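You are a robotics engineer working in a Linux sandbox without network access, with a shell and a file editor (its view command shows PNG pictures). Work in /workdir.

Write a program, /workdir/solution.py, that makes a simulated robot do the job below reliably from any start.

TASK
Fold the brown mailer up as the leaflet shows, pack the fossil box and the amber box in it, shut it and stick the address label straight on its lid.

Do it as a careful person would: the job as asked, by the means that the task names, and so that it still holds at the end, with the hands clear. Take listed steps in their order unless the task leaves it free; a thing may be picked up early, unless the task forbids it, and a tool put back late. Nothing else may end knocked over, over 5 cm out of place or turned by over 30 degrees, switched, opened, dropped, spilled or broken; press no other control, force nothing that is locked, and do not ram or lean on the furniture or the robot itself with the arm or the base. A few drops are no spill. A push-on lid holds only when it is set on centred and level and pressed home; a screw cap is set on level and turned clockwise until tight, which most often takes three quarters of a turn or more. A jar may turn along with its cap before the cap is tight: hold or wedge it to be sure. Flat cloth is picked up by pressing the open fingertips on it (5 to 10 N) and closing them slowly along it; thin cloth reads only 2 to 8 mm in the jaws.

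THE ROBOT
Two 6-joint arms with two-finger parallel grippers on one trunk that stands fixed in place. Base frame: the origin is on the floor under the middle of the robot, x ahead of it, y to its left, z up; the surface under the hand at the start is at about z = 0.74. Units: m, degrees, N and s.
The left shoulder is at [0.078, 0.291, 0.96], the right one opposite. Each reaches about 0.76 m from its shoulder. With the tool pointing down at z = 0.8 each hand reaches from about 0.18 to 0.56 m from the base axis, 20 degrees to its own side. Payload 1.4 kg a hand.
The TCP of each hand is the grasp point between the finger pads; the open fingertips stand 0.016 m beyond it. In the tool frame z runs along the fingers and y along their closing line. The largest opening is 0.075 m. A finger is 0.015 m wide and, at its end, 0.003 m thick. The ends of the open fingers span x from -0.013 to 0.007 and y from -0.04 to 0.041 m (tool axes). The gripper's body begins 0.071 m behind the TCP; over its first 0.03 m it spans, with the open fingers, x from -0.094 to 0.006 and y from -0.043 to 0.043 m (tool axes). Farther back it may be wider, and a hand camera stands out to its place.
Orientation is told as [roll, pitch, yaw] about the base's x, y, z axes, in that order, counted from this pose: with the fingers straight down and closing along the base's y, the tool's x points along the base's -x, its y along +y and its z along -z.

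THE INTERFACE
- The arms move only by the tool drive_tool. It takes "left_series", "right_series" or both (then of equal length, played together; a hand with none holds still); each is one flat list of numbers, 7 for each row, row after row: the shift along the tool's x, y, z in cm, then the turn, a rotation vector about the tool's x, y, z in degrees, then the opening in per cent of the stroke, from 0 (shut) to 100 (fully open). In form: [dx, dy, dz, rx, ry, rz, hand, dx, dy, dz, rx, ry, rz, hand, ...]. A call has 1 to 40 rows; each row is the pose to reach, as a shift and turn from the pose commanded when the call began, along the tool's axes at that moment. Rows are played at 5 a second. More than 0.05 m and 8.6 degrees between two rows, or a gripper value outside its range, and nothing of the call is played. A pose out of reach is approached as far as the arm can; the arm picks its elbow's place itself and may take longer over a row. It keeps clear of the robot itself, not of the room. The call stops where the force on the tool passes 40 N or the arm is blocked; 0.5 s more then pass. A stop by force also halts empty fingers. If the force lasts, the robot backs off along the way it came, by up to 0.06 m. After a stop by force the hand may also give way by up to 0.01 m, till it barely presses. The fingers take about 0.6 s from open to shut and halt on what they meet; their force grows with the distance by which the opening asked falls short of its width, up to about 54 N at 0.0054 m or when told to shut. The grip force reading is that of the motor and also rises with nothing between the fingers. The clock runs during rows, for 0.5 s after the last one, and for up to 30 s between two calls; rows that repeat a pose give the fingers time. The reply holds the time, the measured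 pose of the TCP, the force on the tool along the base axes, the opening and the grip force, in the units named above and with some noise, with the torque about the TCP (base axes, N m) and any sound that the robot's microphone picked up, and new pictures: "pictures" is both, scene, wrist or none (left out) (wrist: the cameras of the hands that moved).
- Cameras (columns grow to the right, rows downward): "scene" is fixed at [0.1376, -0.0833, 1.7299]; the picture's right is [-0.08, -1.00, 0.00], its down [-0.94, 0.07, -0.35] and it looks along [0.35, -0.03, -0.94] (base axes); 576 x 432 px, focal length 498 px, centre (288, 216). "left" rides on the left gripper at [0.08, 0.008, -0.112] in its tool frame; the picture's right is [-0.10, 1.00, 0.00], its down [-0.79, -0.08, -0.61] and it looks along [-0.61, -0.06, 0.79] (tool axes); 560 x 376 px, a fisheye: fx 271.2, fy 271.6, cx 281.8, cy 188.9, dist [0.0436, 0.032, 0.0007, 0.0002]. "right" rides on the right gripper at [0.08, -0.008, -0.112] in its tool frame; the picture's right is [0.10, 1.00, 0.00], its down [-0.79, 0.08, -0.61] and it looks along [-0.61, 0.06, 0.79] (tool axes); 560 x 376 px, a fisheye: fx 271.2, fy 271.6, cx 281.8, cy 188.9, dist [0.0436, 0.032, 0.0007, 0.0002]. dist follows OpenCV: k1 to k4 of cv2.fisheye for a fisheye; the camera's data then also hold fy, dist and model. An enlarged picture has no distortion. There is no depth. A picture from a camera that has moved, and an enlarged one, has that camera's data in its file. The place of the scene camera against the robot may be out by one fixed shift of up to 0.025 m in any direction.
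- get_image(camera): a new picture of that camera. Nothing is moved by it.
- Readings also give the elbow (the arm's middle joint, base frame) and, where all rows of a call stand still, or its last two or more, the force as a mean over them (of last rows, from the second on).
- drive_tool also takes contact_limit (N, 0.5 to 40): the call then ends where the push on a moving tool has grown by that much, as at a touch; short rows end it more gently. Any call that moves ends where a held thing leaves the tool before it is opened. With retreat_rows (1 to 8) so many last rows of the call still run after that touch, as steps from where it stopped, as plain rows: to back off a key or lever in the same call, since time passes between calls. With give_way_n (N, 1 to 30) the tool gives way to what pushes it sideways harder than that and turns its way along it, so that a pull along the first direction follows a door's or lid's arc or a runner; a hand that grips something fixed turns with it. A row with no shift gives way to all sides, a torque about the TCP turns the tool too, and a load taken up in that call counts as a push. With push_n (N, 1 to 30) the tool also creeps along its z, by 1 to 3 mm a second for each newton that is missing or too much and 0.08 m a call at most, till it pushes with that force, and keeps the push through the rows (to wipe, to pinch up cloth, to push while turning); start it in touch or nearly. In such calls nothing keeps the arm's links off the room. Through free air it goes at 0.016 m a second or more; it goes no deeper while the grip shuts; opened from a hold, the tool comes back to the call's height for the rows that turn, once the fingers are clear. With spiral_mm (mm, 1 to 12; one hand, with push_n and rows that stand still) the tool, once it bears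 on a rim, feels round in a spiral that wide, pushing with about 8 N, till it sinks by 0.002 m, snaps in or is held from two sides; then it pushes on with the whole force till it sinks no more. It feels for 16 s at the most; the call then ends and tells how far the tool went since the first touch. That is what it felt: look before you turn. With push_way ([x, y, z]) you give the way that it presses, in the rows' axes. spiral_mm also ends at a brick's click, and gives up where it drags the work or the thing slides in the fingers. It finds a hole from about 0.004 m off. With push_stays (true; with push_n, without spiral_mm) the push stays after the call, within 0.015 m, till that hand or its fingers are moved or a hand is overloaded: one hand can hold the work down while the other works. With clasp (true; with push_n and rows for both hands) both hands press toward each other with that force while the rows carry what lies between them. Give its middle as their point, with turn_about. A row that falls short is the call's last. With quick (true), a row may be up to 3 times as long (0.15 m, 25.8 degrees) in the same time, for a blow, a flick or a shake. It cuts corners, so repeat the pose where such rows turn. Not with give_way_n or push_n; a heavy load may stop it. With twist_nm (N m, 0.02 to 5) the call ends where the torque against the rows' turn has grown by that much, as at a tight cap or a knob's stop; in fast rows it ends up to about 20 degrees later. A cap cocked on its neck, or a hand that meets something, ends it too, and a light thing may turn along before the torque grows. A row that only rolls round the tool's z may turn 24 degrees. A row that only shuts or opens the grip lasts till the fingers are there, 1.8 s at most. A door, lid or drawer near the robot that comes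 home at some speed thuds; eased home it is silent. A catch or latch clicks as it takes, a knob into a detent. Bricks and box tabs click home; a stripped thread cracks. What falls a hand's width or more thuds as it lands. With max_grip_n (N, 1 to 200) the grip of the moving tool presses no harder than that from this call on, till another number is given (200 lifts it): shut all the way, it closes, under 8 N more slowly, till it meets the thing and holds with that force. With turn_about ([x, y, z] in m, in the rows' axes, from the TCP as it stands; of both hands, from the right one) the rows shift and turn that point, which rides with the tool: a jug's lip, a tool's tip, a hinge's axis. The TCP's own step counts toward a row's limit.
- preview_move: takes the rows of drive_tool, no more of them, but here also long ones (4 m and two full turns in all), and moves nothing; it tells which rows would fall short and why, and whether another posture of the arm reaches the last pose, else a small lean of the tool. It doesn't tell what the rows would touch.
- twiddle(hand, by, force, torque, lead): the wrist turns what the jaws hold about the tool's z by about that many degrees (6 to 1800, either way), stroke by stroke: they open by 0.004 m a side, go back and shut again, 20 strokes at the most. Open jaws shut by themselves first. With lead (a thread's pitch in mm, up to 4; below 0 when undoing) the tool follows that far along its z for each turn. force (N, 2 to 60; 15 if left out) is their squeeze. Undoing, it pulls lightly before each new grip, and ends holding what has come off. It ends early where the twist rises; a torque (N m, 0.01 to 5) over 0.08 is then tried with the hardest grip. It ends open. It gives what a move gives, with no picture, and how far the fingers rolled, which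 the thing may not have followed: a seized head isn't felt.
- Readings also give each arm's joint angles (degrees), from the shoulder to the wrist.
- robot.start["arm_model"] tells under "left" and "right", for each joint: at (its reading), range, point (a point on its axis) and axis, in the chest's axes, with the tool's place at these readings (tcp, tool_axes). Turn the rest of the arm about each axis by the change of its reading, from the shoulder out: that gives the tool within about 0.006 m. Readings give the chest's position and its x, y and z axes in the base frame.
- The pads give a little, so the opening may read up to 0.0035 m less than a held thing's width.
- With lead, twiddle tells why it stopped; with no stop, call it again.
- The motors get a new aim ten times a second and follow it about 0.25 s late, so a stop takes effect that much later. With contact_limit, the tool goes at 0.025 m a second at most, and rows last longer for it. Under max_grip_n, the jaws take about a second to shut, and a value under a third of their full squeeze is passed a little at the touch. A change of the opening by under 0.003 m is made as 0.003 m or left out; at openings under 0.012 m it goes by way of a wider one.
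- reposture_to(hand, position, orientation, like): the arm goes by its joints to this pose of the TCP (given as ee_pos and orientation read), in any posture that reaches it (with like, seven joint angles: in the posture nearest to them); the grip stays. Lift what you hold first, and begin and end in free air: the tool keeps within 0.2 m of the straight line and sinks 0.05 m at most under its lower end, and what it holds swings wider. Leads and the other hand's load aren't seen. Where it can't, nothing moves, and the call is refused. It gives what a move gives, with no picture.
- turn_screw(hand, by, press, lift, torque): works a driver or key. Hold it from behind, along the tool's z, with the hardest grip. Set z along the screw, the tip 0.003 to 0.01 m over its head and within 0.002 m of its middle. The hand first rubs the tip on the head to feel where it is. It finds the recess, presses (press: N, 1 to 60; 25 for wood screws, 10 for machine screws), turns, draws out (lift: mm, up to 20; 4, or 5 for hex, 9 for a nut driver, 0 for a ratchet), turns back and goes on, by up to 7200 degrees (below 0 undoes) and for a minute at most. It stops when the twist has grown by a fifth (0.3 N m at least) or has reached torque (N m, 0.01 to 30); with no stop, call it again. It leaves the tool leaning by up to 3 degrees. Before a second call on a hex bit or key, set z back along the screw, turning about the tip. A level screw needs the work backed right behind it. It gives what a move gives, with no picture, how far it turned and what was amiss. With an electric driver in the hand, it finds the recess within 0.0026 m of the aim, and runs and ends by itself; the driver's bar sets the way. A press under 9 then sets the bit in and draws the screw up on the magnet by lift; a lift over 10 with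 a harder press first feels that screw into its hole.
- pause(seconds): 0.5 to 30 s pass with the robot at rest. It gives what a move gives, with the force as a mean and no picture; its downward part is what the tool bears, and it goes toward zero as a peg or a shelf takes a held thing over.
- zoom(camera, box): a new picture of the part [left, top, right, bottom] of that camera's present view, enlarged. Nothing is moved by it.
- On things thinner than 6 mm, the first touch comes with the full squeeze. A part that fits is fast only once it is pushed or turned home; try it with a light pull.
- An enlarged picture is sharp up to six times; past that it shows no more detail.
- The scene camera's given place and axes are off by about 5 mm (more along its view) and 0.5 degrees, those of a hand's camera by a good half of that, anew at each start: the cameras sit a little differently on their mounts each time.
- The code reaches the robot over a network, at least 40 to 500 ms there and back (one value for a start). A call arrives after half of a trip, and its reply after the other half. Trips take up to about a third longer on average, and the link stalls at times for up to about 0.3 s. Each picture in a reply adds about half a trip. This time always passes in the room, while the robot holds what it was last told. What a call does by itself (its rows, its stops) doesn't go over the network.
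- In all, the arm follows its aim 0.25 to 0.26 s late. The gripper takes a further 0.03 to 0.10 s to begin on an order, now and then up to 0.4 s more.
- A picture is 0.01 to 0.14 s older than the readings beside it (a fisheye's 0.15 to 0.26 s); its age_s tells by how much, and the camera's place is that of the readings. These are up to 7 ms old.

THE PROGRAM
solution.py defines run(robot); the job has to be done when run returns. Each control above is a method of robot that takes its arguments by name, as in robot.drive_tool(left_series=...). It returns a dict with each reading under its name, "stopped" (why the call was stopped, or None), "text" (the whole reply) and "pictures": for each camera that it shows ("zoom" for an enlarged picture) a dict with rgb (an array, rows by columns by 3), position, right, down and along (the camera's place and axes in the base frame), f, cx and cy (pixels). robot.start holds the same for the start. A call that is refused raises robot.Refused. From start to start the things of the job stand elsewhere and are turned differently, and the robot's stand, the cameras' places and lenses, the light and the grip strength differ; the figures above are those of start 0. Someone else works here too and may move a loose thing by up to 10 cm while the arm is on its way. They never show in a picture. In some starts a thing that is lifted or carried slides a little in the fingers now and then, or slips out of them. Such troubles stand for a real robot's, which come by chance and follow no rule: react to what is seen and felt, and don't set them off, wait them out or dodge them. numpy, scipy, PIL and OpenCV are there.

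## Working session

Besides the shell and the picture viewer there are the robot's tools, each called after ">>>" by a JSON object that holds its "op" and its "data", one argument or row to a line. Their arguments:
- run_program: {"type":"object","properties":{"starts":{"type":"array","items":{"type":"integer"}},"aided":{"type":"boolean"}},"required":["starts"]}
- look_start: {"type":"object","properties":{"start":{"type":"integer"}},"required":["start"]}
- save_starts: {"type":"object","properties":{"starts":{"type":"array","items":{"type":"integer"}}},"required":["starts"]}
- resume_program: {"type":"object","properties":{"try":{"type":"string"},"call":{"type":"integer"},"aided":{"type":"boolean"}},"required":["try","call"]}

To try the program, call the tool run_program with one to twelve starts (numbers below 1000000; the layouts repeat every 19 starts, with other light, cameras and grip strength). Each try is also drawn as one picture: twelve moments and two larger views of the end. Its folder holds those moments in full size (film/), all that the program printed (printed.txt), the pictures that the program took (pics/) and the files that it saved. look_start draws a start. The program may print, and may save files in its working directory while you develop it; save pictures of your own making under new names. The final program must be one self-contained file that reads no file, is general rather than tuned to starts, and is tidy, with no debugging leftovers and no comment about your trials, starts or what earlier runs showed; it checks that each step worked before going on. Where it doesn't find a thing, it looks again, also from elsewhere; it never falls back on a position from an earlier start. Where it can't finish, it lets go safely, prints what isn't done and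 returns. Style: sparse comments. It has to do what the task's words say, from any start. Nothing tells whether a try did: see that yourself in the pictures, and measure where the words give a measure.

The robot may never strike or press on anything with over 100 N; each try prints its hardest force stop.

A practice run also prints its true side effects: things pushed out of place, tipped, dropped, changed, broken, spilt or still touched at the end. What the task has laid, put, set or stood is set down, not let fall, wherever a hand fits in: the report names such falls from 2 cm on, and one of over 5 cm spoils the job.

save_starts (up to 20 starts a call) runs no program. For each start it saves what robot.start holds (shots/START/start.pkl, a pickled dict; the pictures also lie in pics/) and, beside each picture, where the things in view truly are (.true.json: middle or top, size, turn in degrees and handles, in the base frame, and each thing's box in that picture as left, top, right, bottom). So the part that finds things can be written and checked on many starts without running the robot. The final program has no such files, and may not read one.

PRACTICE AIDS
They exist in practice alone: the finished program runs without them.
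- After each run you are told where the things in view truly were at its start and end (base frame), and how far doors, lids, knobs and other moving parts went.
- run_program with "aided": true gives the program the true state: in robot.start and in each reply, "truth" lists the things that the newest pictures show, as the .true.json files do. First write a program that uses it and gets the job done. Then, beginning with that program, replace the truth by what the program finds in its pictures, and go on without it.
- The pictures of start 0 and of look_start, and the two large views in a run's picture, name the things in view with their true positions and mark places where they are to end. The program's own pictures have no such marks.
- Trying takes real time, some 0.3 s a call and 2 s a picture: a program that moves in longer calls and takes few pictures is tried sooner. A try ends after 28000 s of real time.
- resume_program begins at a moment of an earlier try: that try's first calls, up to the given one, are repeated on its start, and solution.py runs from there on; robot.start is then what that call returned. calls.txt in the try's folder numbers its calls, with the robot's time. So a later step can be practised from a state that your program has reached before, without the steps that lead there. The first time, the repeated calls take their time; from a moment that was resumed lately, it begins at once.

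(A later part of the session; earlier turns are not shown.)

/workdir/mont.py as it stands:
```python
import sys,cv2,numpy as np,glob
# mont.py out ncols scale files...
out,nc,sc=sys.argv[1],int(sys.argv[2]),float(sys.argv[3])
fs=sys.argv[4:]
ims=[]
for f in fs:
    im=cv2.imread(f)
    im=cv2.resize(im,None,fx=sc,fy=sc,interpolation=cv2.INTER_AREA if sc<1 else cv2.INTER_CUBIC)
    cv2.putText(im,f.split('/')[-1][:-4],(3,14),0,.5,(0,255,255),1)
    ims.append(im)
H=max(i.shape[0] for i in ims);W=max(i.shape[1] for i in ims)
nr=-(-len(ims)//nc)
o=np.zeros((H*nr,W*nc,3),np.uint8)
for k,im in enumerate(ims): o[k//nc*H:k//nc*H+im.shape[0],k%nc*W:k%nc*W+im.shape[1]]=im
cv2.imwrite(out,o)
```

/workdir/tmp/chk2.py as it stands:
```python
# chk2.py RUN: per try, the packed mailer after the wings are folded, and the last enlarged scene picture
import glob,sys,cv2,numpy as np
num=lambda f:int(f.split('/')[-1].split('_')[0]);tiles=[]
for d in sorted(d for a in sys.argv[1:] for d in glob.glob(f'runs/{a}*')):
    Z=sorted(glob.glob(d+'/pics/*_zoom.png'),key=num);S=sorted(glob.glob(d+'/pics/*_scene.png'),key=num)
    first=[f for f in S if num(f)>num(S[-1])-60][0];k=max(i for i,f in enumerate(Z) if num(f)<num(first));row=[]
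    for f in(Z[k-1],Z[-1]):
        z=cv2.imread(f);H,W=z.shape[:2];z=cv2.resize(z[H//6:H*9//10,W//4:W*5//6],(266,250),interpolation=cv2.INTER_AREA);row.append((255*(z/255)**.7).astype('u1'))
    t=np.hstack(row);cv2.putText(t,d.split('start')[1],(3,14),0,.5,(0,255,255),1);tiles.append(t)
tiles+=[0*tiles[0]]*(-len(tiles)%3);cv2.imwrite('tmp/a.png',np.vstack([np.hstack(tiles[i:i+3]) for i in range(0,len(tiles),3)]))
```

View /workdir/tmp/a.png

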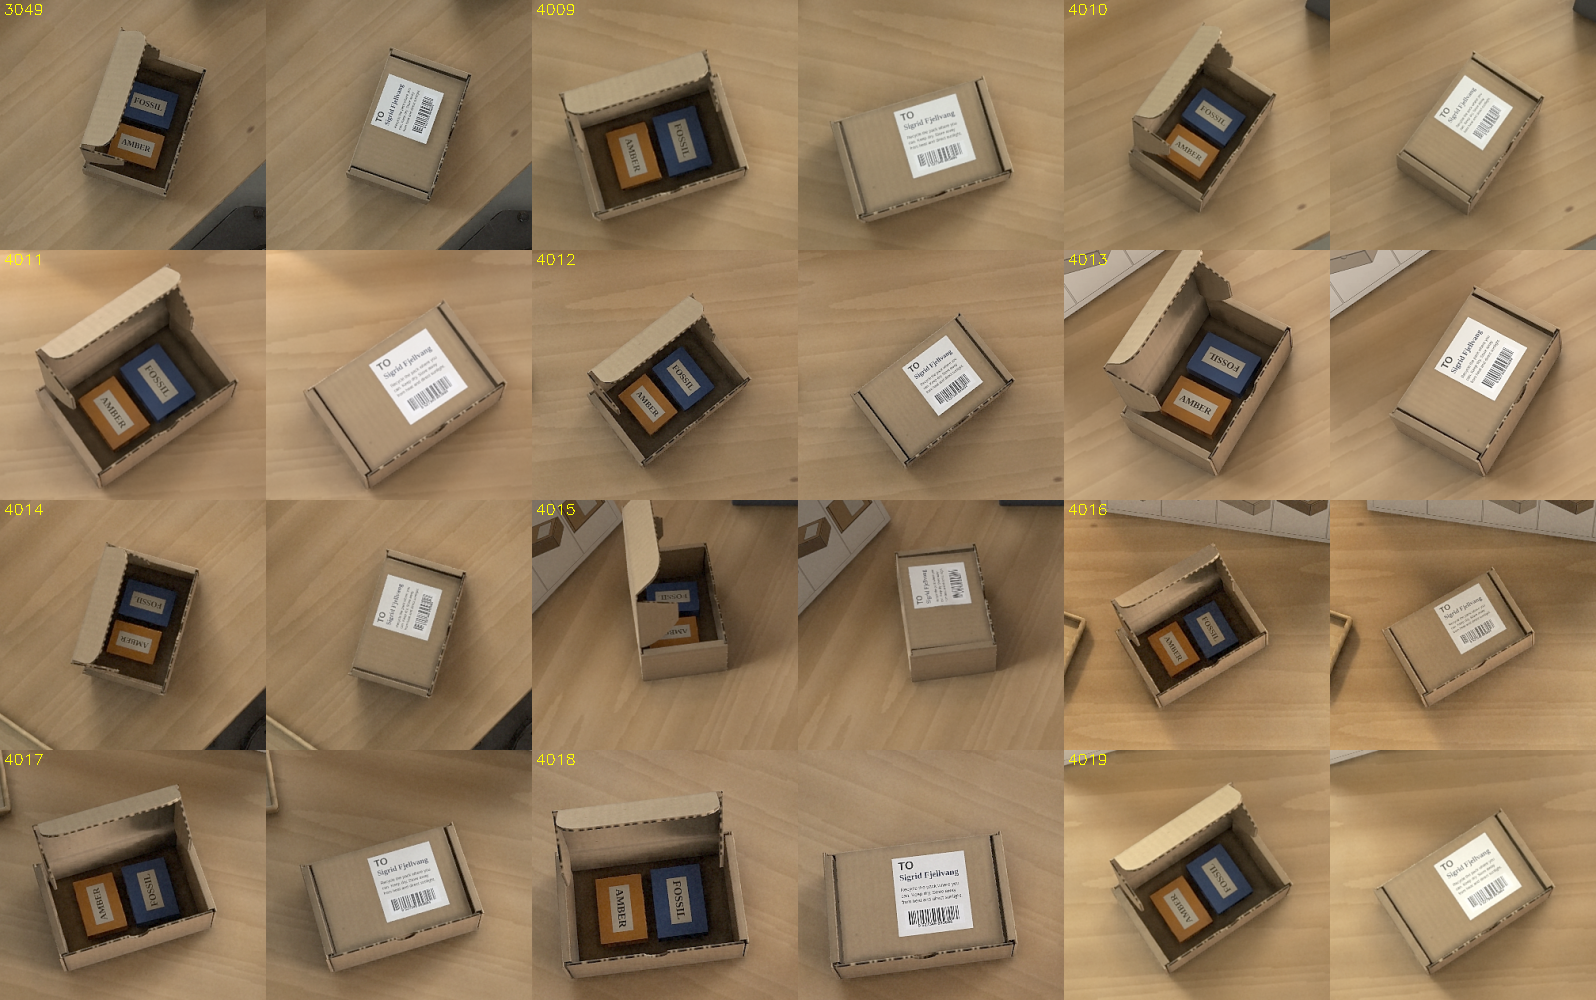

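>>> {"op": "run_program", "data": {
  "starts": [4020,4021,4022,4023,4024,4025,4026,4027]
}}

```text
start 4020: the program ran to its end; ended at 1388 s after 492 calls; force stops 1, the hardest at 40 N; side effects: none; picture: runs/118_start4020/film.png
truly, at the start (base frame, m): brown mailer middle [0.329, -0.05, 0.741], turned -71.0 degrees; fossil box middle [0.481, 0.287, 0.753], turned 1.0 degrees; brown mailer inside top [0.333, -0.048, 0.743], turned -71.0 degrees; amber box middle [0.483, 0.191, 0.753], turned 1.0 degrees; address label middle [0.415, -0.375, 0.815], turned -83.0 degrees; brown mailer left inner wall middle [0.271, 0.122, 0.741], turned to 0.0 degrees (shut 90.0, open 0.0); brown mailer left back ear middle [0.373, 0.077, 0.741], turned to 0.0 degrees (shut 90.0, open 0.0); brown mailer left wall top middle [0.282, 0.091, 0.741], turned to 0.0 degrees (shut 90.0, open 0.0); brown mailer right front ear middle [0.285, -0.176, 0.741], turned to -0.0 degrees (shut 90.0, open 0.0); brown mailer right outer wall middle [0.366, -0.159, 0.741], turned to -0.0 degrees (shut 90.0, open 0.0); brown mailer left outer wall middle [0.292, 0.06, 0.741], turned to -0.0 degrees (shut 90.0, open 0.0); brown mailer left lid wing middle [0.456, 0.094, 0.741], turned to 0.0 degrees (shut 90.0, open 0.0); brown mailer front wall middle [0.25, -0.076, 0.741], turned to 0.0 degrees (shut 90.0, open 0.0); swap tray middle [0.482, 0.239, 0.746], turned 1.0 degrees; brown mailer right wall top middle [0.376, -0.19, 0.741], turned to 0.0 degrees (shut 90.0, open 0.0); brown mailer right inner wall middle [0.387, -0.221, 0.741], turned to 0.0 degrees (shut 90.0, open 0.0)
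truly, at the end (base frame, m): brown mailer middle [0.389, -0.002, 0.741], turned -61.0 degrees; address label middle [0.402, -0.016, 0.8], turned -62.0 degrees; label feeder middle [0.46, -0.37, 0.777], turned -84.0 degrees; yellow t-shirt middle [0.606, -0.575, 0.785], its own corners (two of the hem, then the upper outer ends) [[0.604, -0.638, 0.747], [0.601, -0.586, 0.746], [0.702, -0.519, 0.746], [0.523, -0.624, 0.746]], the middle of its top edge [0.63, -0.522, 0.761], 16% lying open
truly, parts that move: brown mailer left inner wall turns from 90 (shut) to 0 (open) degrees: 0 at the start, -3.4 to 112.8 on the way, 98.7 at the end; brown mailer left back ear turns from 90 (shut) to 0 (open) degrees: 0 at the start, -24.2 to 152.6 on the way, 89.5 at the end; brown mailer left wall top turns from 90 (shut) to 0 (open) degrees: 0 at the start, 0 to 99 on the way, 80.5 at the end; brown mailer right front ear turns from 90 (shut) to 0 (open) degrees: -0 at the start, -0 to 143.9 on the way, 89.5 at the end; brown mailer right outer wall turns from 90 (shut) to 0 (open) degrees: -0 at the start, -0 to 90.4 on the way, 89.6 at the end; brown mailer left outer wall turns from 90 (shut) to 0 (open) degrees: -0 at the start, -0 to 90.4 on the way, 89.6 at the end; brown mailer left lid wing turns from 90 (shut) to 0 (open) degrees: 0 at the start, -0.6 to 154.5 on the way, 92.4 at the end; brown mailer front wall turns from 90 (shut) to 0 (open) degrees: 0 at the start, 0 to 95.1 on the way, 89.4 at the end
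The mailer is folded, packed, shut and labelled.

start 4021: the program ran to its end; ended at 1500 s after 517 calls; force stops 0; side effects: none; picture: runs/118_start4021/film.png
truly, at the start (base frame, m): brown mailer middle [0.475, -0.048, 0.741], turned -95.0 degrees; fossil box middle [0.562, 0.297, 0.753], turned -102.0 degrees; brown mailer inside top [0.479, -0.049, 0.743], turned -95.0 degrees; amber box middle [0.468, 0.318, 0.753], turned -102.0 degrees; address label middle [0.549, -0.262, 0.815], turned -97.0 degrees; brown mailer right front ear middle [0.384, -0.147, 0.741], turned to -0.0 degrees (shut 90.0, open 0.0); brown mailer front wall middle [0.392, -0.041, 0.741], turned to 0.0 degrees (shut 90.0, open 0.0); brown mailer right outer wall middle [0.465, -0.163, 0.741], turned to -0.0 degrees (shut 90.0, open 0.0); brown mailer right wall top middle [0.463, -0.196, 0.741], turned to 0.0 degrees (shut 90.0, open 0.0); brown mailer right inner wall middle [0.46, -0.228, 0.741], turned to 0.0 degrees (shut 90.0, open 0.0); brown mailer left front ear middle [0.402, 0.064, 0.741], turned to -0.0 degrees (shut 90.0, open 0.0); brown mailer right back ear middle [0.548, -0.161, 0.741], turned to 0.0 degrees (shut 90.0, open 0.0); brown mailer left outer wall middle [0.484, 0.067, 0.741], turned to -0.0 degrees (shut 90.0, open 0.0); brown mailer back wall middle [0.558, -0.055, 0.741], turned to -0.0 degrees (shut 90.0, open 0.0); brown mailer left wall top middle [0.487, 0.1, 0.741], turned to 0.0 degrees (shut 90.0, open 0.0); label feeder middle [0.594, -0.268, 0.777], turned -97.0 degrees
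truly, at the end (base frame, m): brown mailer middle [0.388, 0.011, 0.741], turned -60.0 degrees; address label middle [0.403, -0.002, 0.8], turned -60.0 degrees
truly, parts that move: brown mailer right front ear turns from 90 (shut) to 0 (open) degrees: -0 at the start, -0 to 151.2 on the way, 89.5 at the end; brown mailer front wall turns from 90 (shut) to 0 (open) degrees: 0 at the start, 0 to 96 on the way, 89.3 at the end; brown mailer right outer wall turns from 90 (shut) to 0 (open) degrees: -0 at the start, -0 to 90.4 on the way, 89.6 at the end; brown mailer right wall top turns from 90 (shut) to 0 (open) degrees: 0 at the start, -0.3 to 99 on the way, 80.8 at the end; brown mailer right inner wall turns from 90 (shut) to 0 (open) degrees: 0 at the start, -3 to 110.4 on the way, 98.4 at the end; brown mailer left front ear turns from 90 (shut) to 0 (open) degrees: -0 at the start, -1.8 to 149.5 on the way, 89.5 at the end; brown mailer right back ear turns from 90 (shut) to 0 (open) degrees: 0 at the start, -21.6 to 145.4 on the way, 89.5 at the end; brown mailer left outer wall turns from 90 (shut) to 0 (open) degrees: -0 at the start, -0 to 90.5 on the way, 89.6 at the end
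The mailer is folded, packed, shut and labelled.

start 4022: the program ran to its end; ended at 1478 s after 474 calls; force stops 0; side effects: none; picture: runs/118_start4022/film.png
truly, at the start (base frame, m): brown mailer middle [0.353, 0.064, 0.741], turned -125.0 degrees; fossil box middle [0.448, 0.352, 0.753], turned -109.0 degrees; brown mailer inside top [0.357, 0.062, 0.743], turned -125.0 degrees; amber box middle [0.357, 0.382, 0.753], turned -109.0 degrees; address label middle [0.393, -0.28, 0.815], turned -77.0 degrees; brown mailer right outer wall middle [0.287, -0.031, 0.741], turned to -0.0 degrees (shut 90.0, open 0.0); brown mailer right wall top middle [0.269, -0.058, 0.741], turned to 0.0 degrees (shut 90.0, open 0.0); brown mailer left front ear middle [0.346, 0.198, 0.741], turned to -0.0 degrees (shut 90.0, open 0.0); brown mailer right inner wall middle [0.25, -0.084, 0.741], turned to 0.0 degrees (shut 90.0, open 0.0); brown mailer right front ear middle [0.225, 0.024, 0.741], turned to -0.0 degrees (shut 90.0, open 0.0); brown mailer right back ear middle [0.36, -0.07, 0.741], turned to 0.0 degrees (shut 90.0, open 0.0); brown mailer left wall top middle [0.438, 0.186, 0.741], turned to 0.0 degrees (shut 90.0, open 0.0); brown mailer left outer wall middle [0.419, 0.159, 0.741], turned to -0.0 degrees (shut 90.0, open 0.0); brown mailer left inner wall middle [0.456, 0.213, 0.741], turned to 0.0 degrees (shut 90.0, open 0.0); swap tray middle [0.403, 0.367, 0.746], turned -109.0 degrees; brown mailer front wall middle [0.285, 0.112, 0.741], turned to 0.0 degrees (shut 90.0, open 0.0)
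truly, at the end (base frame, m): address label middle [0.409, 0.012, 0.8], turned -63.0 degrees; swap tray middle [0.403, 0.367, 0.746], turned -109.0 degrees; label feeder middle [0.438, -0.27, 0.777], turned -77.0 degrees
truly, parts that move: brown mailer right outer wall turns from 90 (shut) to 0 (open) degrees: -0 at the start, -0 to 90.4 on the way, 89.6 at the end; brown mailer right wall top turns from 90 (shut) to 0 (open) degrees: 0 at the start, 0 to 99.1 on the way, 80.8 at the end; brown mailer left front ear turns from 90 (shut) to 0 (open) degrees: -0 at the start, -0 to 151.4 on the way, 89.5 at the end; brown mailer right inner wall turns from 90 (shut) to 0 (open) degrees: 0 at the start, -3.8 to 111.6 on the way, 98.4 at the end; brown mailer right front ear turns from 90 (shut) to 0 (open) degrees: -0 at the start, -1.8 to 153.7 on the way, 89.5 at the end; brown mailer right back ear turns from 90 (shut) to 0 (open) degrees: 0 at the start, -23.5 to 146.4 on the way, 89.5 at the end; brown mailer left wall top turns from 90 (shut) to 0 (open) degrees: 0 at the start, -0.1 to 98.8 on the way, 81.5 at the end; brown mailer left outer wall turns from 90 (shut) to 0 (open) degrees: -0 at the start, -0 to 90.6 on the way, 89.6 at the end
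The mailer is folded, packed, shut and labelled.

start 4023: the program ran to its end; ended at 1348 s after 495 calls; force stops 0; side effects: none; picture: runs/118_start4023/film.png
truly, at the start (base frame, m): brown mailer middle [0.35, -0.08, 0.741], turned -81.0 degrees; fossil box middle [0.437, 0.269, 0.753], turned -97.0 degrees; brown mailer inside top [0.354, -0.08, 0.743], turned -81.0 degrees; amber box middle [0.341, 0.281, 0.753], turned -97.0 degrees; address label middle [0.481, -0.313, 0.815], turned -114.0 degrees; brown mailer left inner wall middle [0.321, 0.098, 0.741], turned to 0.0 degrees (shut 90.0, open 0.0); brown mailer left wall top middle [0.327, 0.066, 0.741], turned to 0.0 degrees (shut 90.0, open 0.0); brown mailer left outer wall middle [0.332, 0.034, 0.741], turned to -0.0 degrees (shut 90.0, open 0.0); brown mailer left front ear middle [0.252, 0.012, 0.741], turned to -0.0 degrees (shut 90.0, open 0.0); brown mailer left back ear middle [0.414, 0.038, 0.741], turned to 0.0 degrees (shut 90.0, open 0.0); brown mailer front wall middle [0.268, -0.093, 0.741], turned to 0.0 degrees (shut 90.0, open 0.0); brown mailer right front ear middle [0.286, -0.198, 0.741], turned to -0.0 degrees (shut 90.0, open 0.0); brown mailer right outer wall middle [0.368, -0.194, 0.741], turned to -0.0 degrees (shut 90.0, open 0.0); swap tray middle [0.389, 0.275, 0.746], turned -97.0 degrees; brown mailer right wall top middle [0.373, -0.227, 0.741], turned to 0.0 degrees (shut 90.0, open 0.0); brown mailer right inner wall middle [0.378, -0.259, 0.741], turned to 0.0 degrees (shut 90.0, open 0.0)
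truly, at the end (base frame, m): brown mailer middle [0.403, 0.007, 0.741], turned -62.0 degrees; address label middle [0.416, -0.008, 0.8], turned -62.0 degrees; swap tray middle [0.389, 0.275, 0.746], turned -97.0 degrees
truly, parts that move: brown mailer left inner wall turns from 90 (shut) to 0 (open) degrees: 0 at the start, -3.5 to 110.9 on the way, 98.2 at the end; brown mailer left wall top turns from 90 (shut) to 0 (open) degrees: 0 at the start, 0 to 99 on the way, 81.1 at the end; brown mailer left outer wall turns from 90 (shut) to 0 (open) degrees: -0 at the start, -0 to 90.4 on the way, 89.6 at the end; brown mailer left front ear turns from 90 (shut) to 0 (open) degrees: -0 at the start, -1.3 to 148.5 on the way, 89.5 at the end; brown mailer left back ear turns from 90 (shut) to 0 (open) degrees: 0 at the start, -22.8 to 151.8 on the way, 89.5 at the end; brown mailer front wall turns from 90 (shut) to 0 (open) degrees: 0 at the start, 0 to 94.8 on the way, 89.3 at the end; brown mailer right front ear turns from 90 (shut) to 0 (open) degrees: -0 at the start, -0 to 149 on the way, 89.5 at the end; brown mailer right outer wall turns from 90 (shut) to 0 (open) degrees: -0 at the start, -0 to 90.5 on the way, 89.6 at the end
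The mailer is folded, packed, shut and labelled.

start 4024: the program ran to its end; ended at 1345 s after 470 calls; force stops 0; side effects: none; picture: runs/118_start4024/film.png
truly, at the start (base frame, m): brown mailer middle [0.359, -0.015, 0.741], turned -81.0 degrees; fossil box middle [0.484, 0.263, 0.753], turned -87.0 degrees; brown mailer inside top [0.363, -0.015, 0.743], turned -81.0 degrees; amber box middle [0.388, 0.258, 0.753], turned -87.0 degrees; address label middle [0.444, -0.408, 0.815], turned -64.0 degrees; brown mailer left inner wall middle [0.33, 0.163, 0.741], turned to 0.0 degrees (shut 90.0, open 0.0); brown mailer left wall top middle [0.335, 0.131, 0.741], turned to 0.0 degrees (shut 90.0, open 0.0); brown mailer left outer wall middle [0.341, 0.099, 0.741], turned to -0.0 degrees (shut 90.0, open 0.0); swap tray middle [0.436, 0.26, 0.746], turned -87.0 degrees; brown mailer left back ear middle [0.423, 0.103, 0.741], turned to 0.0 degrees (shut 90.0, open 0.0); brown mailer right front ear middle [0.295, -0.133, 0.741], turned to -0.0 degrees (shut 90.0, open 0.0); brown mailer front wall middle [0.277, -0.028, 0.741], turned to 0.0 degrees (shut 90.0, open 0.0); brown mailer left front ear middle [0.261, 0.076, 0.741], turned to -0.0 degrees (shut 90.0, open 0.0); brown mailer right outer wall middle [0.378, -0.129, 0.741], turned to -0.0 degrees (shut 90.0, open 0.0); brown mailer right wall top middle [0.383, -0.162, 0.741], turned to 0.0 degrees (shut 90.0, open 0.0); brown mailer left lid wing middle [0.508, 0.106, 0.741], turned to 0.0 degrees (shut 90.0, open 0.0)
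truly, at the end (base frame, m): brown mailer middle [0.403, 0.022, 0.741], turned -58.0 degrees; address label middle [0.418, 0.01, 0.8], turned -58.0 degrees; label feeder middle [0.485, -0.388, 0.777], turned -64.0 degrees; swap tray middle [0.436, 0.26, 0.746], turned -87.0 degrees
truly, parts that move: brown mailer left inner wall turns from 90 (shut) to 0 (open) degrees: 0 at the start, -3.8 to 112.2 on the way, 98.4 at the end; brown mailer left wall top turns from 90 (shut) to 0 (open) degrees: 0 at the start, 0 to 99 on the way, 80.8 at the end; brown mailer left outer wall turns from 90 (shut) to 0 (open) degrees: -0 at the start, -0 to 90.4 on the way, 89.6 at the end; brown mailer left back ear turns from 90 (shut) to 0 (open) degrees: 0 at the start, -20.8 to 150.7 on the way, 89.5 at the end; brown mailer right front ear turns from 90 (shut) to 0 (open) degrees: -0 at the start, -0 to 147.5 on the way, 89.5 at the end; brown mailer front wall turns from 90 (shut) to 0 (open) degrees: 0 at the start, 0 to 95.2 on the way, 89.4 at the end; brown mailer left front ear turns from 90 (shut) to 0 (open) degrees: -0 at the start, -2.2 to 148.9 on the way, 89.5 at the end; brown mailer right outer wall turns from 90 (shut) to 0 (open) degrees: -0 at the start, -0 to 90.4 on the way, 89.6 at the end
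The mailer is folded, packed, shut and labelled.

start 4025: the program ran to its end; ended at 1446 s after 538 calls; force stops 0; side effects: none; picture: runs/118_start4025/film.png
truly, at the start (base frame, m): brown mailer middle [0.285, -0.122, 0.741], turned -100.0 degrees; fossil box middle [0.41, 0.236, 0.753], turned 73.0 degrees; brown mailer inside top [0.289, -0.122, 0.743], turned -100.0 degrees; amber box middle [0.502, 0.208, 0.753], turned 73.0 degrees; address label middle [0.399, -0.413, 0.815], turned -62.0 degrees; brown mailer right back ear middle [0.347, -0.241, 0.741], turned to 0.0 degrees (shut 90.0, open 0.0); brown mailer right outer wall middle [0.265, -0.236, 0.741], turned to -0.0 degrees (shut 90.0, open 0.0); brown mailer right wall top middle [0.259, -0.268, 0.741], turned to 0.0 degrees (shut 90.0, open 0.0); brown mailer right inner wall middle [0.254, -0.3, 0.741], turned to 0.0 degrees (shut 90.0, open 0.0); brown mailer back wall middle [0.367, -0.136, 0.741], turned to -0.0 degrees (shut 90.0, open 0.0); brown mailer right lid wing middle [0.432, -0.245, 0.741], turned to 0.0 degrees (shut 90.0, open 0.0); brown mailer right front ear middle [0.186, -0.212, 0.741], turned to -0.0 degrees (shut 90.0, open 0.0); brown mailer lid middle [0.448, -0.15, 0.741], turned to -0.0 degrees (shut 90.0, open 0.0); label feeder middle [0.44, -0.391, 0.777], turned -62.0 degrees; brown mailer front wall middle [0.203, -0.107, 0.741], turned to 0.0 degrees (shut 90.0, open 0.0); brown mailer left inner wall middle [0.316, 0.056, 0.741], turned to 0.0 degrees (shut 90.0, open 0.0)
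truly, at the end (base frame, m): brown mailer middle [0.38, -0.002, 0.741], turned -62.0 degrees; address label middle [0.391, -0.022, 0.8], turned -62.0 degrees; label feeder middle [0.44, -0.391, 0.777], turned -62.0 degrees
truly, parts that move: brown mailer right back ear turns from 90 (shut) to 0 (open) degrees: 0 at the start, -24.1 to 151.7 on the way, 89.5 at the end; brown mailer right outer wall turns from 90 (shut) to 0 (open) degrees: -0 at the start, -0 to 90.4 on the way, 89.5 at the end; brown mailer right wall top turns from 90 (shut) to 0 (open) degrees: 0 at the start, -0.2 to 99.3 on the way, 93.7 at the end; brown mailer right inner wall turns from 90 (shut) to 0 (open) degrees: 0 at the start, -3.7 to 112.6 on the way, 85.6 at the end; brown mailer back wall turns from 90 (shut) to 0 (open) degrees: -0 at the start, -0 to 146.5 on the way, 91 at the end; brown mailer right lid wing turns from 90 (shut) to 0 (open) degrees: 0 at the start, -3.7 to 150.6 on the way, 90.1 at the end; brown mailer right front ear turns from 90 (shut) to 0 (open) degrees: -0 at the start, -0 to 148.5 on the way, 89.5 at the end; brown mailer lid turns from 90 (shut) to 0 (open) degrees: -0 at the start, -6.6 to 91.5 on the way, 91.5 at the end
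The mailer is folded, packed, shut and labelled.

start 4026: the program ran to its end; ended at 1388 s after 498 calls; force stops 0; side effects: none; picture: runs/118_start4026/film.png
truly, at the start (base frame, m): brown mailer middle [0.281, 0.047, 0.741], turned -60.0 degrees; fossil box middle [0.377, 0.338, 0.753], turned 96.0 degrees; brown mailer inside top [0.284, 0.049, 0.743], turned -60.0 degrees; amber box middle [0.473, 0.348, 0.753], turned 96.0 degrees; address label middle [0.411, -0.274, 0.815], turned -76.0 degrees; brown mailer right front ear middle [0.263, -0.086, 0.741], turned to -0.0 degrees (shut 90.0, open 0.0); brown mailer right outer wall middle [0.339, -0.053, 0.741], turned to -0.0 degrees (shut 90.0, open 0.0); brown mailer left back ear middle [0.299, 0.18, 0.741], turned to 0.0 degrees (shut 90.0, open 0.0); brown mailer left lid wing middle [0.376, 0.214, 0.741], turned to 0.0 degrees (shut 90.0, open 0.0); brown mailer front wall middle [0.209, 0.005, 0.741], turned to 0.0 degrees (shut 90.0, open 0.0); brown mailer right wall top middle [0.355, -0.081, 0.741], turned to 0.0 degrees (shut 90.0, open 0.0); brown mailer right inner wall middle [0.371, -0.109, 0.741], turned to 0.0 degrees (shut 90.0, open 0.0); brown mailer left wall top middle [0.206, 0.176, 0.741], turned to 0.0 degrees (shut 90.0, open 0.0); brown mailer left outer wall middle [0.223, 0.147, 0.741], turned to -0.0 degrees (shut 90.0, open 0.0); brown mailer left inner wall middle [0.19, 0.203, 0.741], turned to 0.0 degrees (shut 90.0, open 0.0); brown mailer right back ear middle [0.405, -0.003, 0.741], turned to 0.0 degrees (shut 90.0, open 0.0)
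truly, at the end (base frame, m): address label middle [0.421, 0.024, 0.8], turned -62.0 degrees; swap tray middle [0.425, 0.343, 0.746], turned 96.0 degrees; yellow t-shirt middle [0.556, -0.525, 0.785], its own corners (two of the hem, then the upper outer ends) [[0.554, -0.588, 0.747], [0.551, -0.536, 0.746], [0.652, -0.469, 0.746], [0.473, -0.574, 0.746]], the middle of its top edge [0.58, -0.472, 0.761], 16% lying open; washing trug middle [0.56, -0.527, 0.775], turned -90.0 degrees; label feeder middle [0.455, -0.263, 0.777], turned -76.0 degrees
truly, parts that move: brown mailer right front ear turns from 90 (shut) to 0 (open) degrees: -0 at the start, -2.5 to 151 on the way, 89.5 at the end; brown mailer right outer wall turns from 90 (shut) to 0 (open) degrees: -0 at the start, -0 to 90.5 on the way, 89.6 at the end; brown mailer left back ear turns from 90 (shut) to 0 (open) degrees: 0 at the start, -20.4 to 165.8 on the way, 89.5 at the end; brown mailer left lid wing turns from 90 (shut) to 0 (open) degrees: 0 at the start, -4.4 to 156.9 on the way, 93.9 at the end; brown mailer front wall turns from 90 (shut) to 0 (open) degrees: 0 at the start, 0 to 94.9 on the way, 89.4 at the end; brown mailer right wall top turns from 90 (shut) to 0 (open) degrees: 0 at the start, 0 to 98.2 on the way, 81.8 at the end; brown mailer right inner wall turns from 90 (shut) to 0 (open) degrees: 0 at the start, -4.3 to 112.1 on the way, 97.4 at the end; brown mailer left wall top turns from 90 (shut) to 0 (open) degrees: 0 at the start, -0.3 to 99 on the way, 80.7 at the end
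The mailer is folded, packed, shut and labelled.

start 4027: the program ran to its end; ended at 1398 s after 510 calls; force stops 0; side effects: none; picture: runs/118_start4027/film.png
truly, at the start (base frame, m): brown mailer middle [0.463, -0.018, 0.741], turned -79.0 degrees; fossil box middle [0.625, 0.304, 0.753], turned -72.0 degrees; brown mailer inside top [0.467, -0.017, 0.743], turned -79.0 degrees; amber box middle [0.534, 0.275, 0.753], turned -72.0 degrees; address label middle [0.51, -0.305, 0.815], turned -104.0 degrees; brown mailer front wall middle [0.381, -0.034, 0.741], turned to 0.0 degrees (shut 90.0, open 0.0); brown mailer right front ear middle [0.402, -0.138, 0.741], turned to -0.0 degrees (shut 90.0, open 0.0); brown mailer left front ear middle [0.362, 0.071, 0.741], turned to -0.0 degrees (shut 90.0, open 0.0); brown mailer right outer wall middle [0.484, -0.132, 0.741], turned to -0.0 degrees (shut 90.0, open 0.0); brown mailer right wall top middle [0.49, -0.164, 0.741], turned to 0.0 degrees (shut 90.0, open 0.0); brown mailer right inner wall middle [0.497, -0.196, 0.741], turned to 0.0 degrees (shut 90.0, open 0.0); brown mailer left outer wall middle [0.441, 0.095, 0.741], turned to -0.0 degrees (shut 90.0, open 0.0); brown mailer left wall top middle [0.435, 0.128, 0.741], turned to 0.0 degrees (shut 90.0, open 0.0); brown mailer back wall middle [0.545, -0.002, 0.741], turned to -0.0 degrees (shut 90.0, open 0.0); brown mailer right back ear middle [0.563, -0.107, 0.741], turned to 0.0 degrees (shut 90.0, open 0.0); brown mailer left inner wall middle [0.429, 0.159, 0.741], turned to 0.0 degrees (shut 90.0, open 0.0)
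truly, at the end (base frame, m): brown mailer middle [0.409, 0.039, 0.741], turned -60.0 degrees; address label middle [0.423, 0.028, 0.8], turned -60.0 degrees
truly, parts that move: brown mailer front wall turns from 90 (shut) to 0 (open) degrees: 0 at the start, 0 to 95.2 on the way, 89.4 at the end; brown mailer right front ear turns from 90 (shut) to 0 (open) degrees: -0 at the start, -0 to 148.8 on the way, 89.5 at the end; brown mailer left front ear turns from 90 (shut) to 0 (open) degrees: -0 at the start, -1.4 to 146.5 on the way, 89.5 at the end; brown mailer right outer wall turns from 90 (shut) to 0 (open) degrees: -0 at the start, -0.1 to 90.5 on the way, 89.6 at the end; brown mailer right wall top turns from 90 (shut) to 0 (open) degrees: 0 at the start, -0.2 to 99 on the way, 83.4 at the end; brown mailer right inner wall turns from 90 (shut) to 0 (open) degrees: 0 at the start, -4 to 112.7 on the way, 96.8 at the end; brown mailer left outer wall turns from 90 (shut) to 0 (open) degrees: -0 at the start, -0 to 90.5 on the way, 89.6 at the end; brown mailer left wall top turns from 90 (shut) to 0 (open) degrees: 0 at the start, 0 to 98.6 on the way, 81.5 at the end
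The mailer is folded, packed, shut and labelled.
```

```bash
cd /workdir && cmp solution.py runs/118_start4027/solution.py && cmp solution.py old/v117/final.py && echo same; python3 tmp/chk2.py 118; for d in runs/118_*; do echo $d $(grep -c pause $d/calls.txt) $(wc -l < $d/printed.txt); done; grep -n "reposture" runs/118_start4020/calls.txt; grep -n "open(\|pickle\|truth\|^import\|^from\|print(" solution.py; grep -n "^ *#" solution.py
```

```text
same
runs/118_start4020 13 1
runs/118_start4021 13 1
runs/118_start4022 13 1
runs/118_start4023 13 1
runs/118_start4024 13 1
runs/118_start4025 13 1
runs/118_start4026 13 1
runs/118_start4027 13 1
223:223 613.6 s reposture_to
224:224 614.4 s reposture_to
8:import re
9:from contextlib import suppress
10:from copy import copy
11:from functools import partial
12:from itertools import product
14:import cv2
15:import numpy as np
16:from scipy.ndimage import uniform_filter
17:from scipy.spatial.distance import cdist
18:from scipy.spatial.transform import Rotation
1709:            print(f'{what}: {trouble}')
2750:def reopen(rig, hand):
2790:            reopen(rig, hand)
3091:            print(f'Gave up: {reason}.')
3092:            print('Not done:', ', '.join(what for what, _ in STAGES[k:]))
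3095:    print('The mailer is folded, packed, shut and labelled.')
34:# Geometry
85:# The mailer's shape
227:# Measuring in pictures
506:    # A flap that is found far from where it was expected is not drawn back there.
646:# Finding things from afar
765:# The robot
1431:# Room to move
1590:# Looking and recovering
1751:# Moving the mailer
1865:# Folding the walls
2331:        # From above, a flat flap looks much like a slightly raised one.
2503:# Packing
2622:            # The walls may hide it; it is only fetched again if it shows outside.
2630:# Shutting the lid
2825:# The label
2850:    # The tool stands still while the fingers shut: were it to lag, the free end would tip up and jam.
2892:    # From here on the label may stick to a finger, so it is peeled off even after a stop.
2958:# The job
```

View /workdir/tmp/a.png

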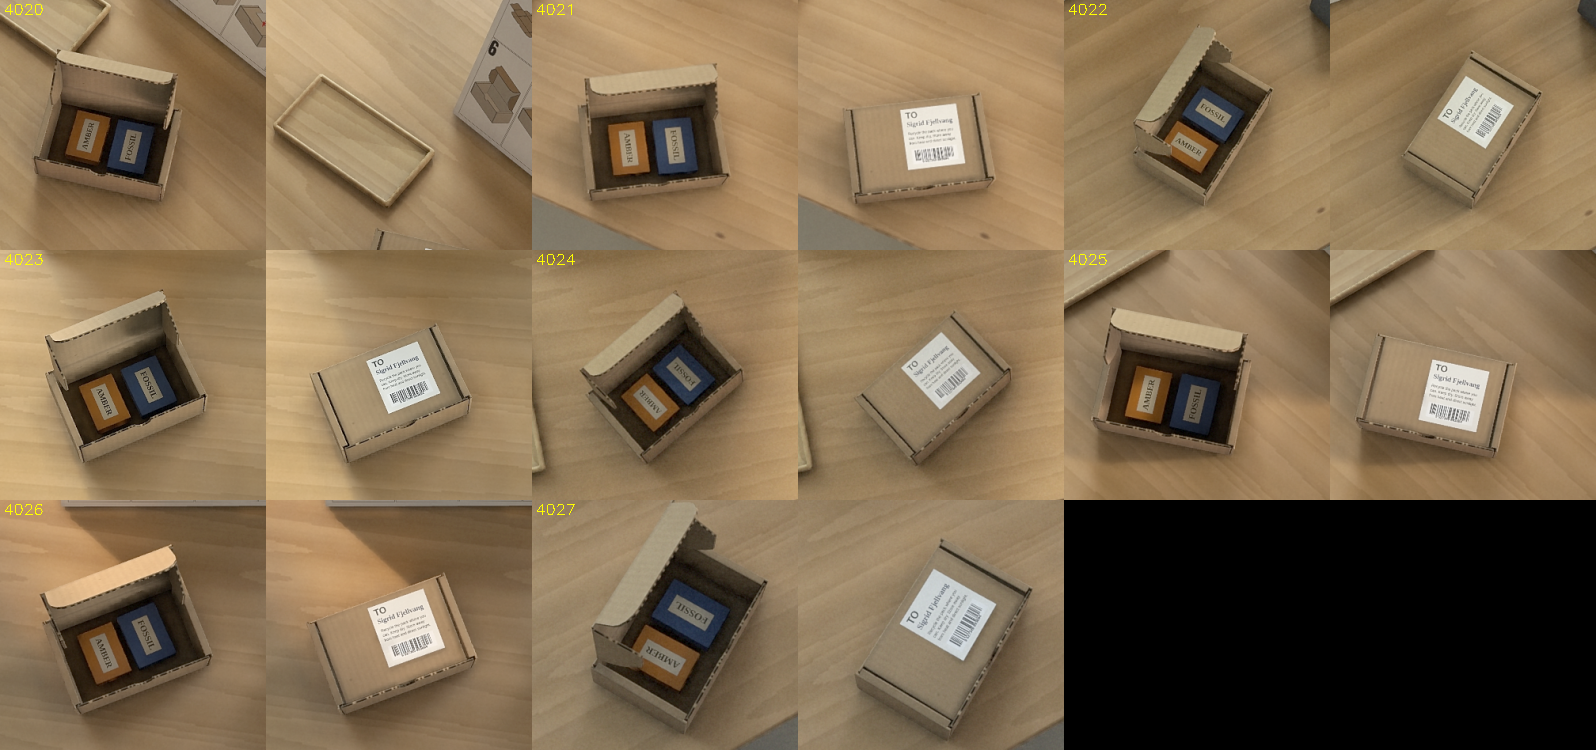

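```bash
cd /workdir && P=runs/118_start4020/pics && python3 mont.py tmp/a.png 2 1.1 $(ls $P/*_zoom.png | sort -V | tail -2) $(ls $P/*_scene.png | sort -V | tail -1) $(ls $P/*_left.png $P/*_right.png | sort -V | tail -1)
```

```text
(no output)
```

View /workdir/tmp/a.png

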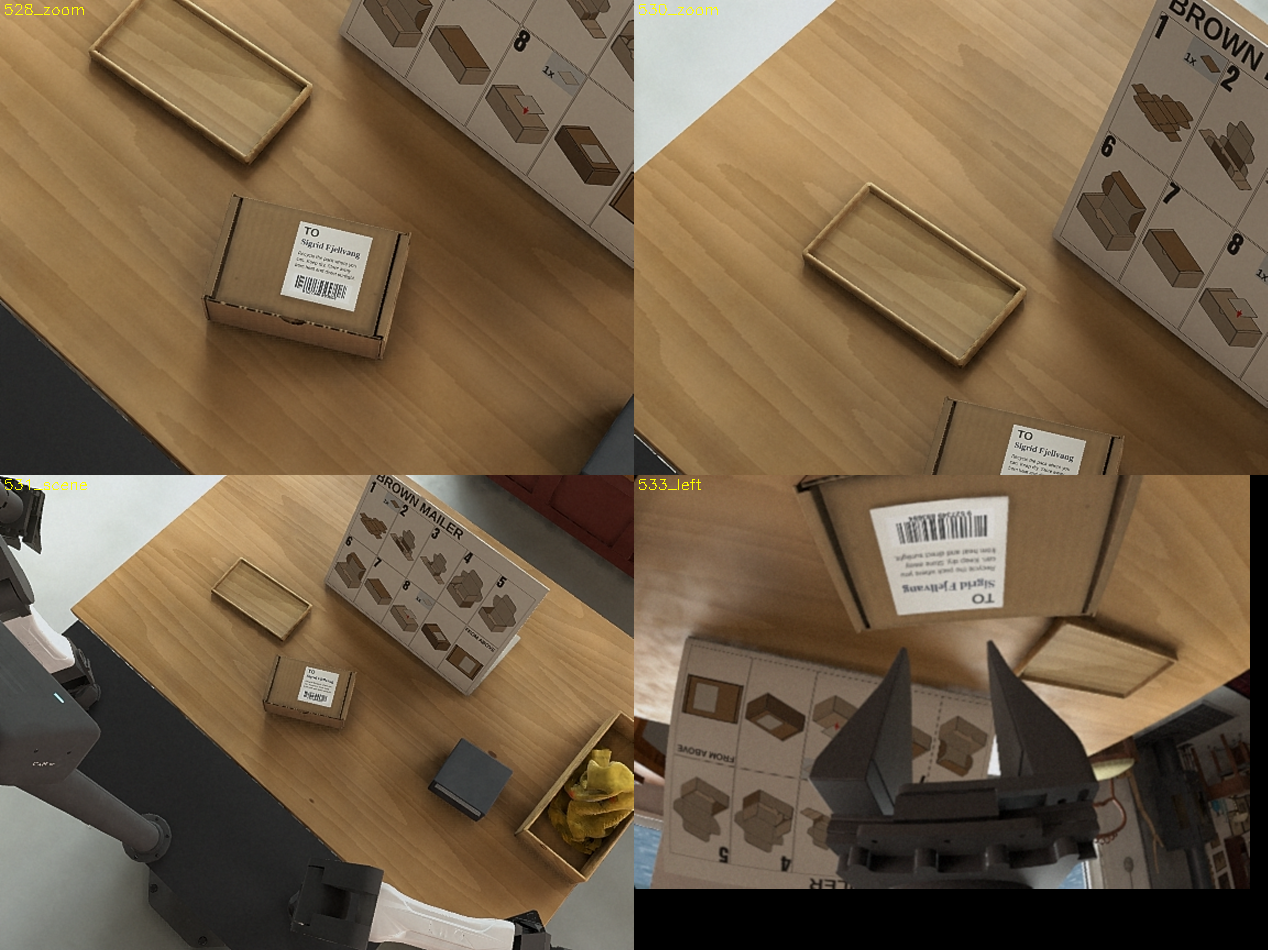

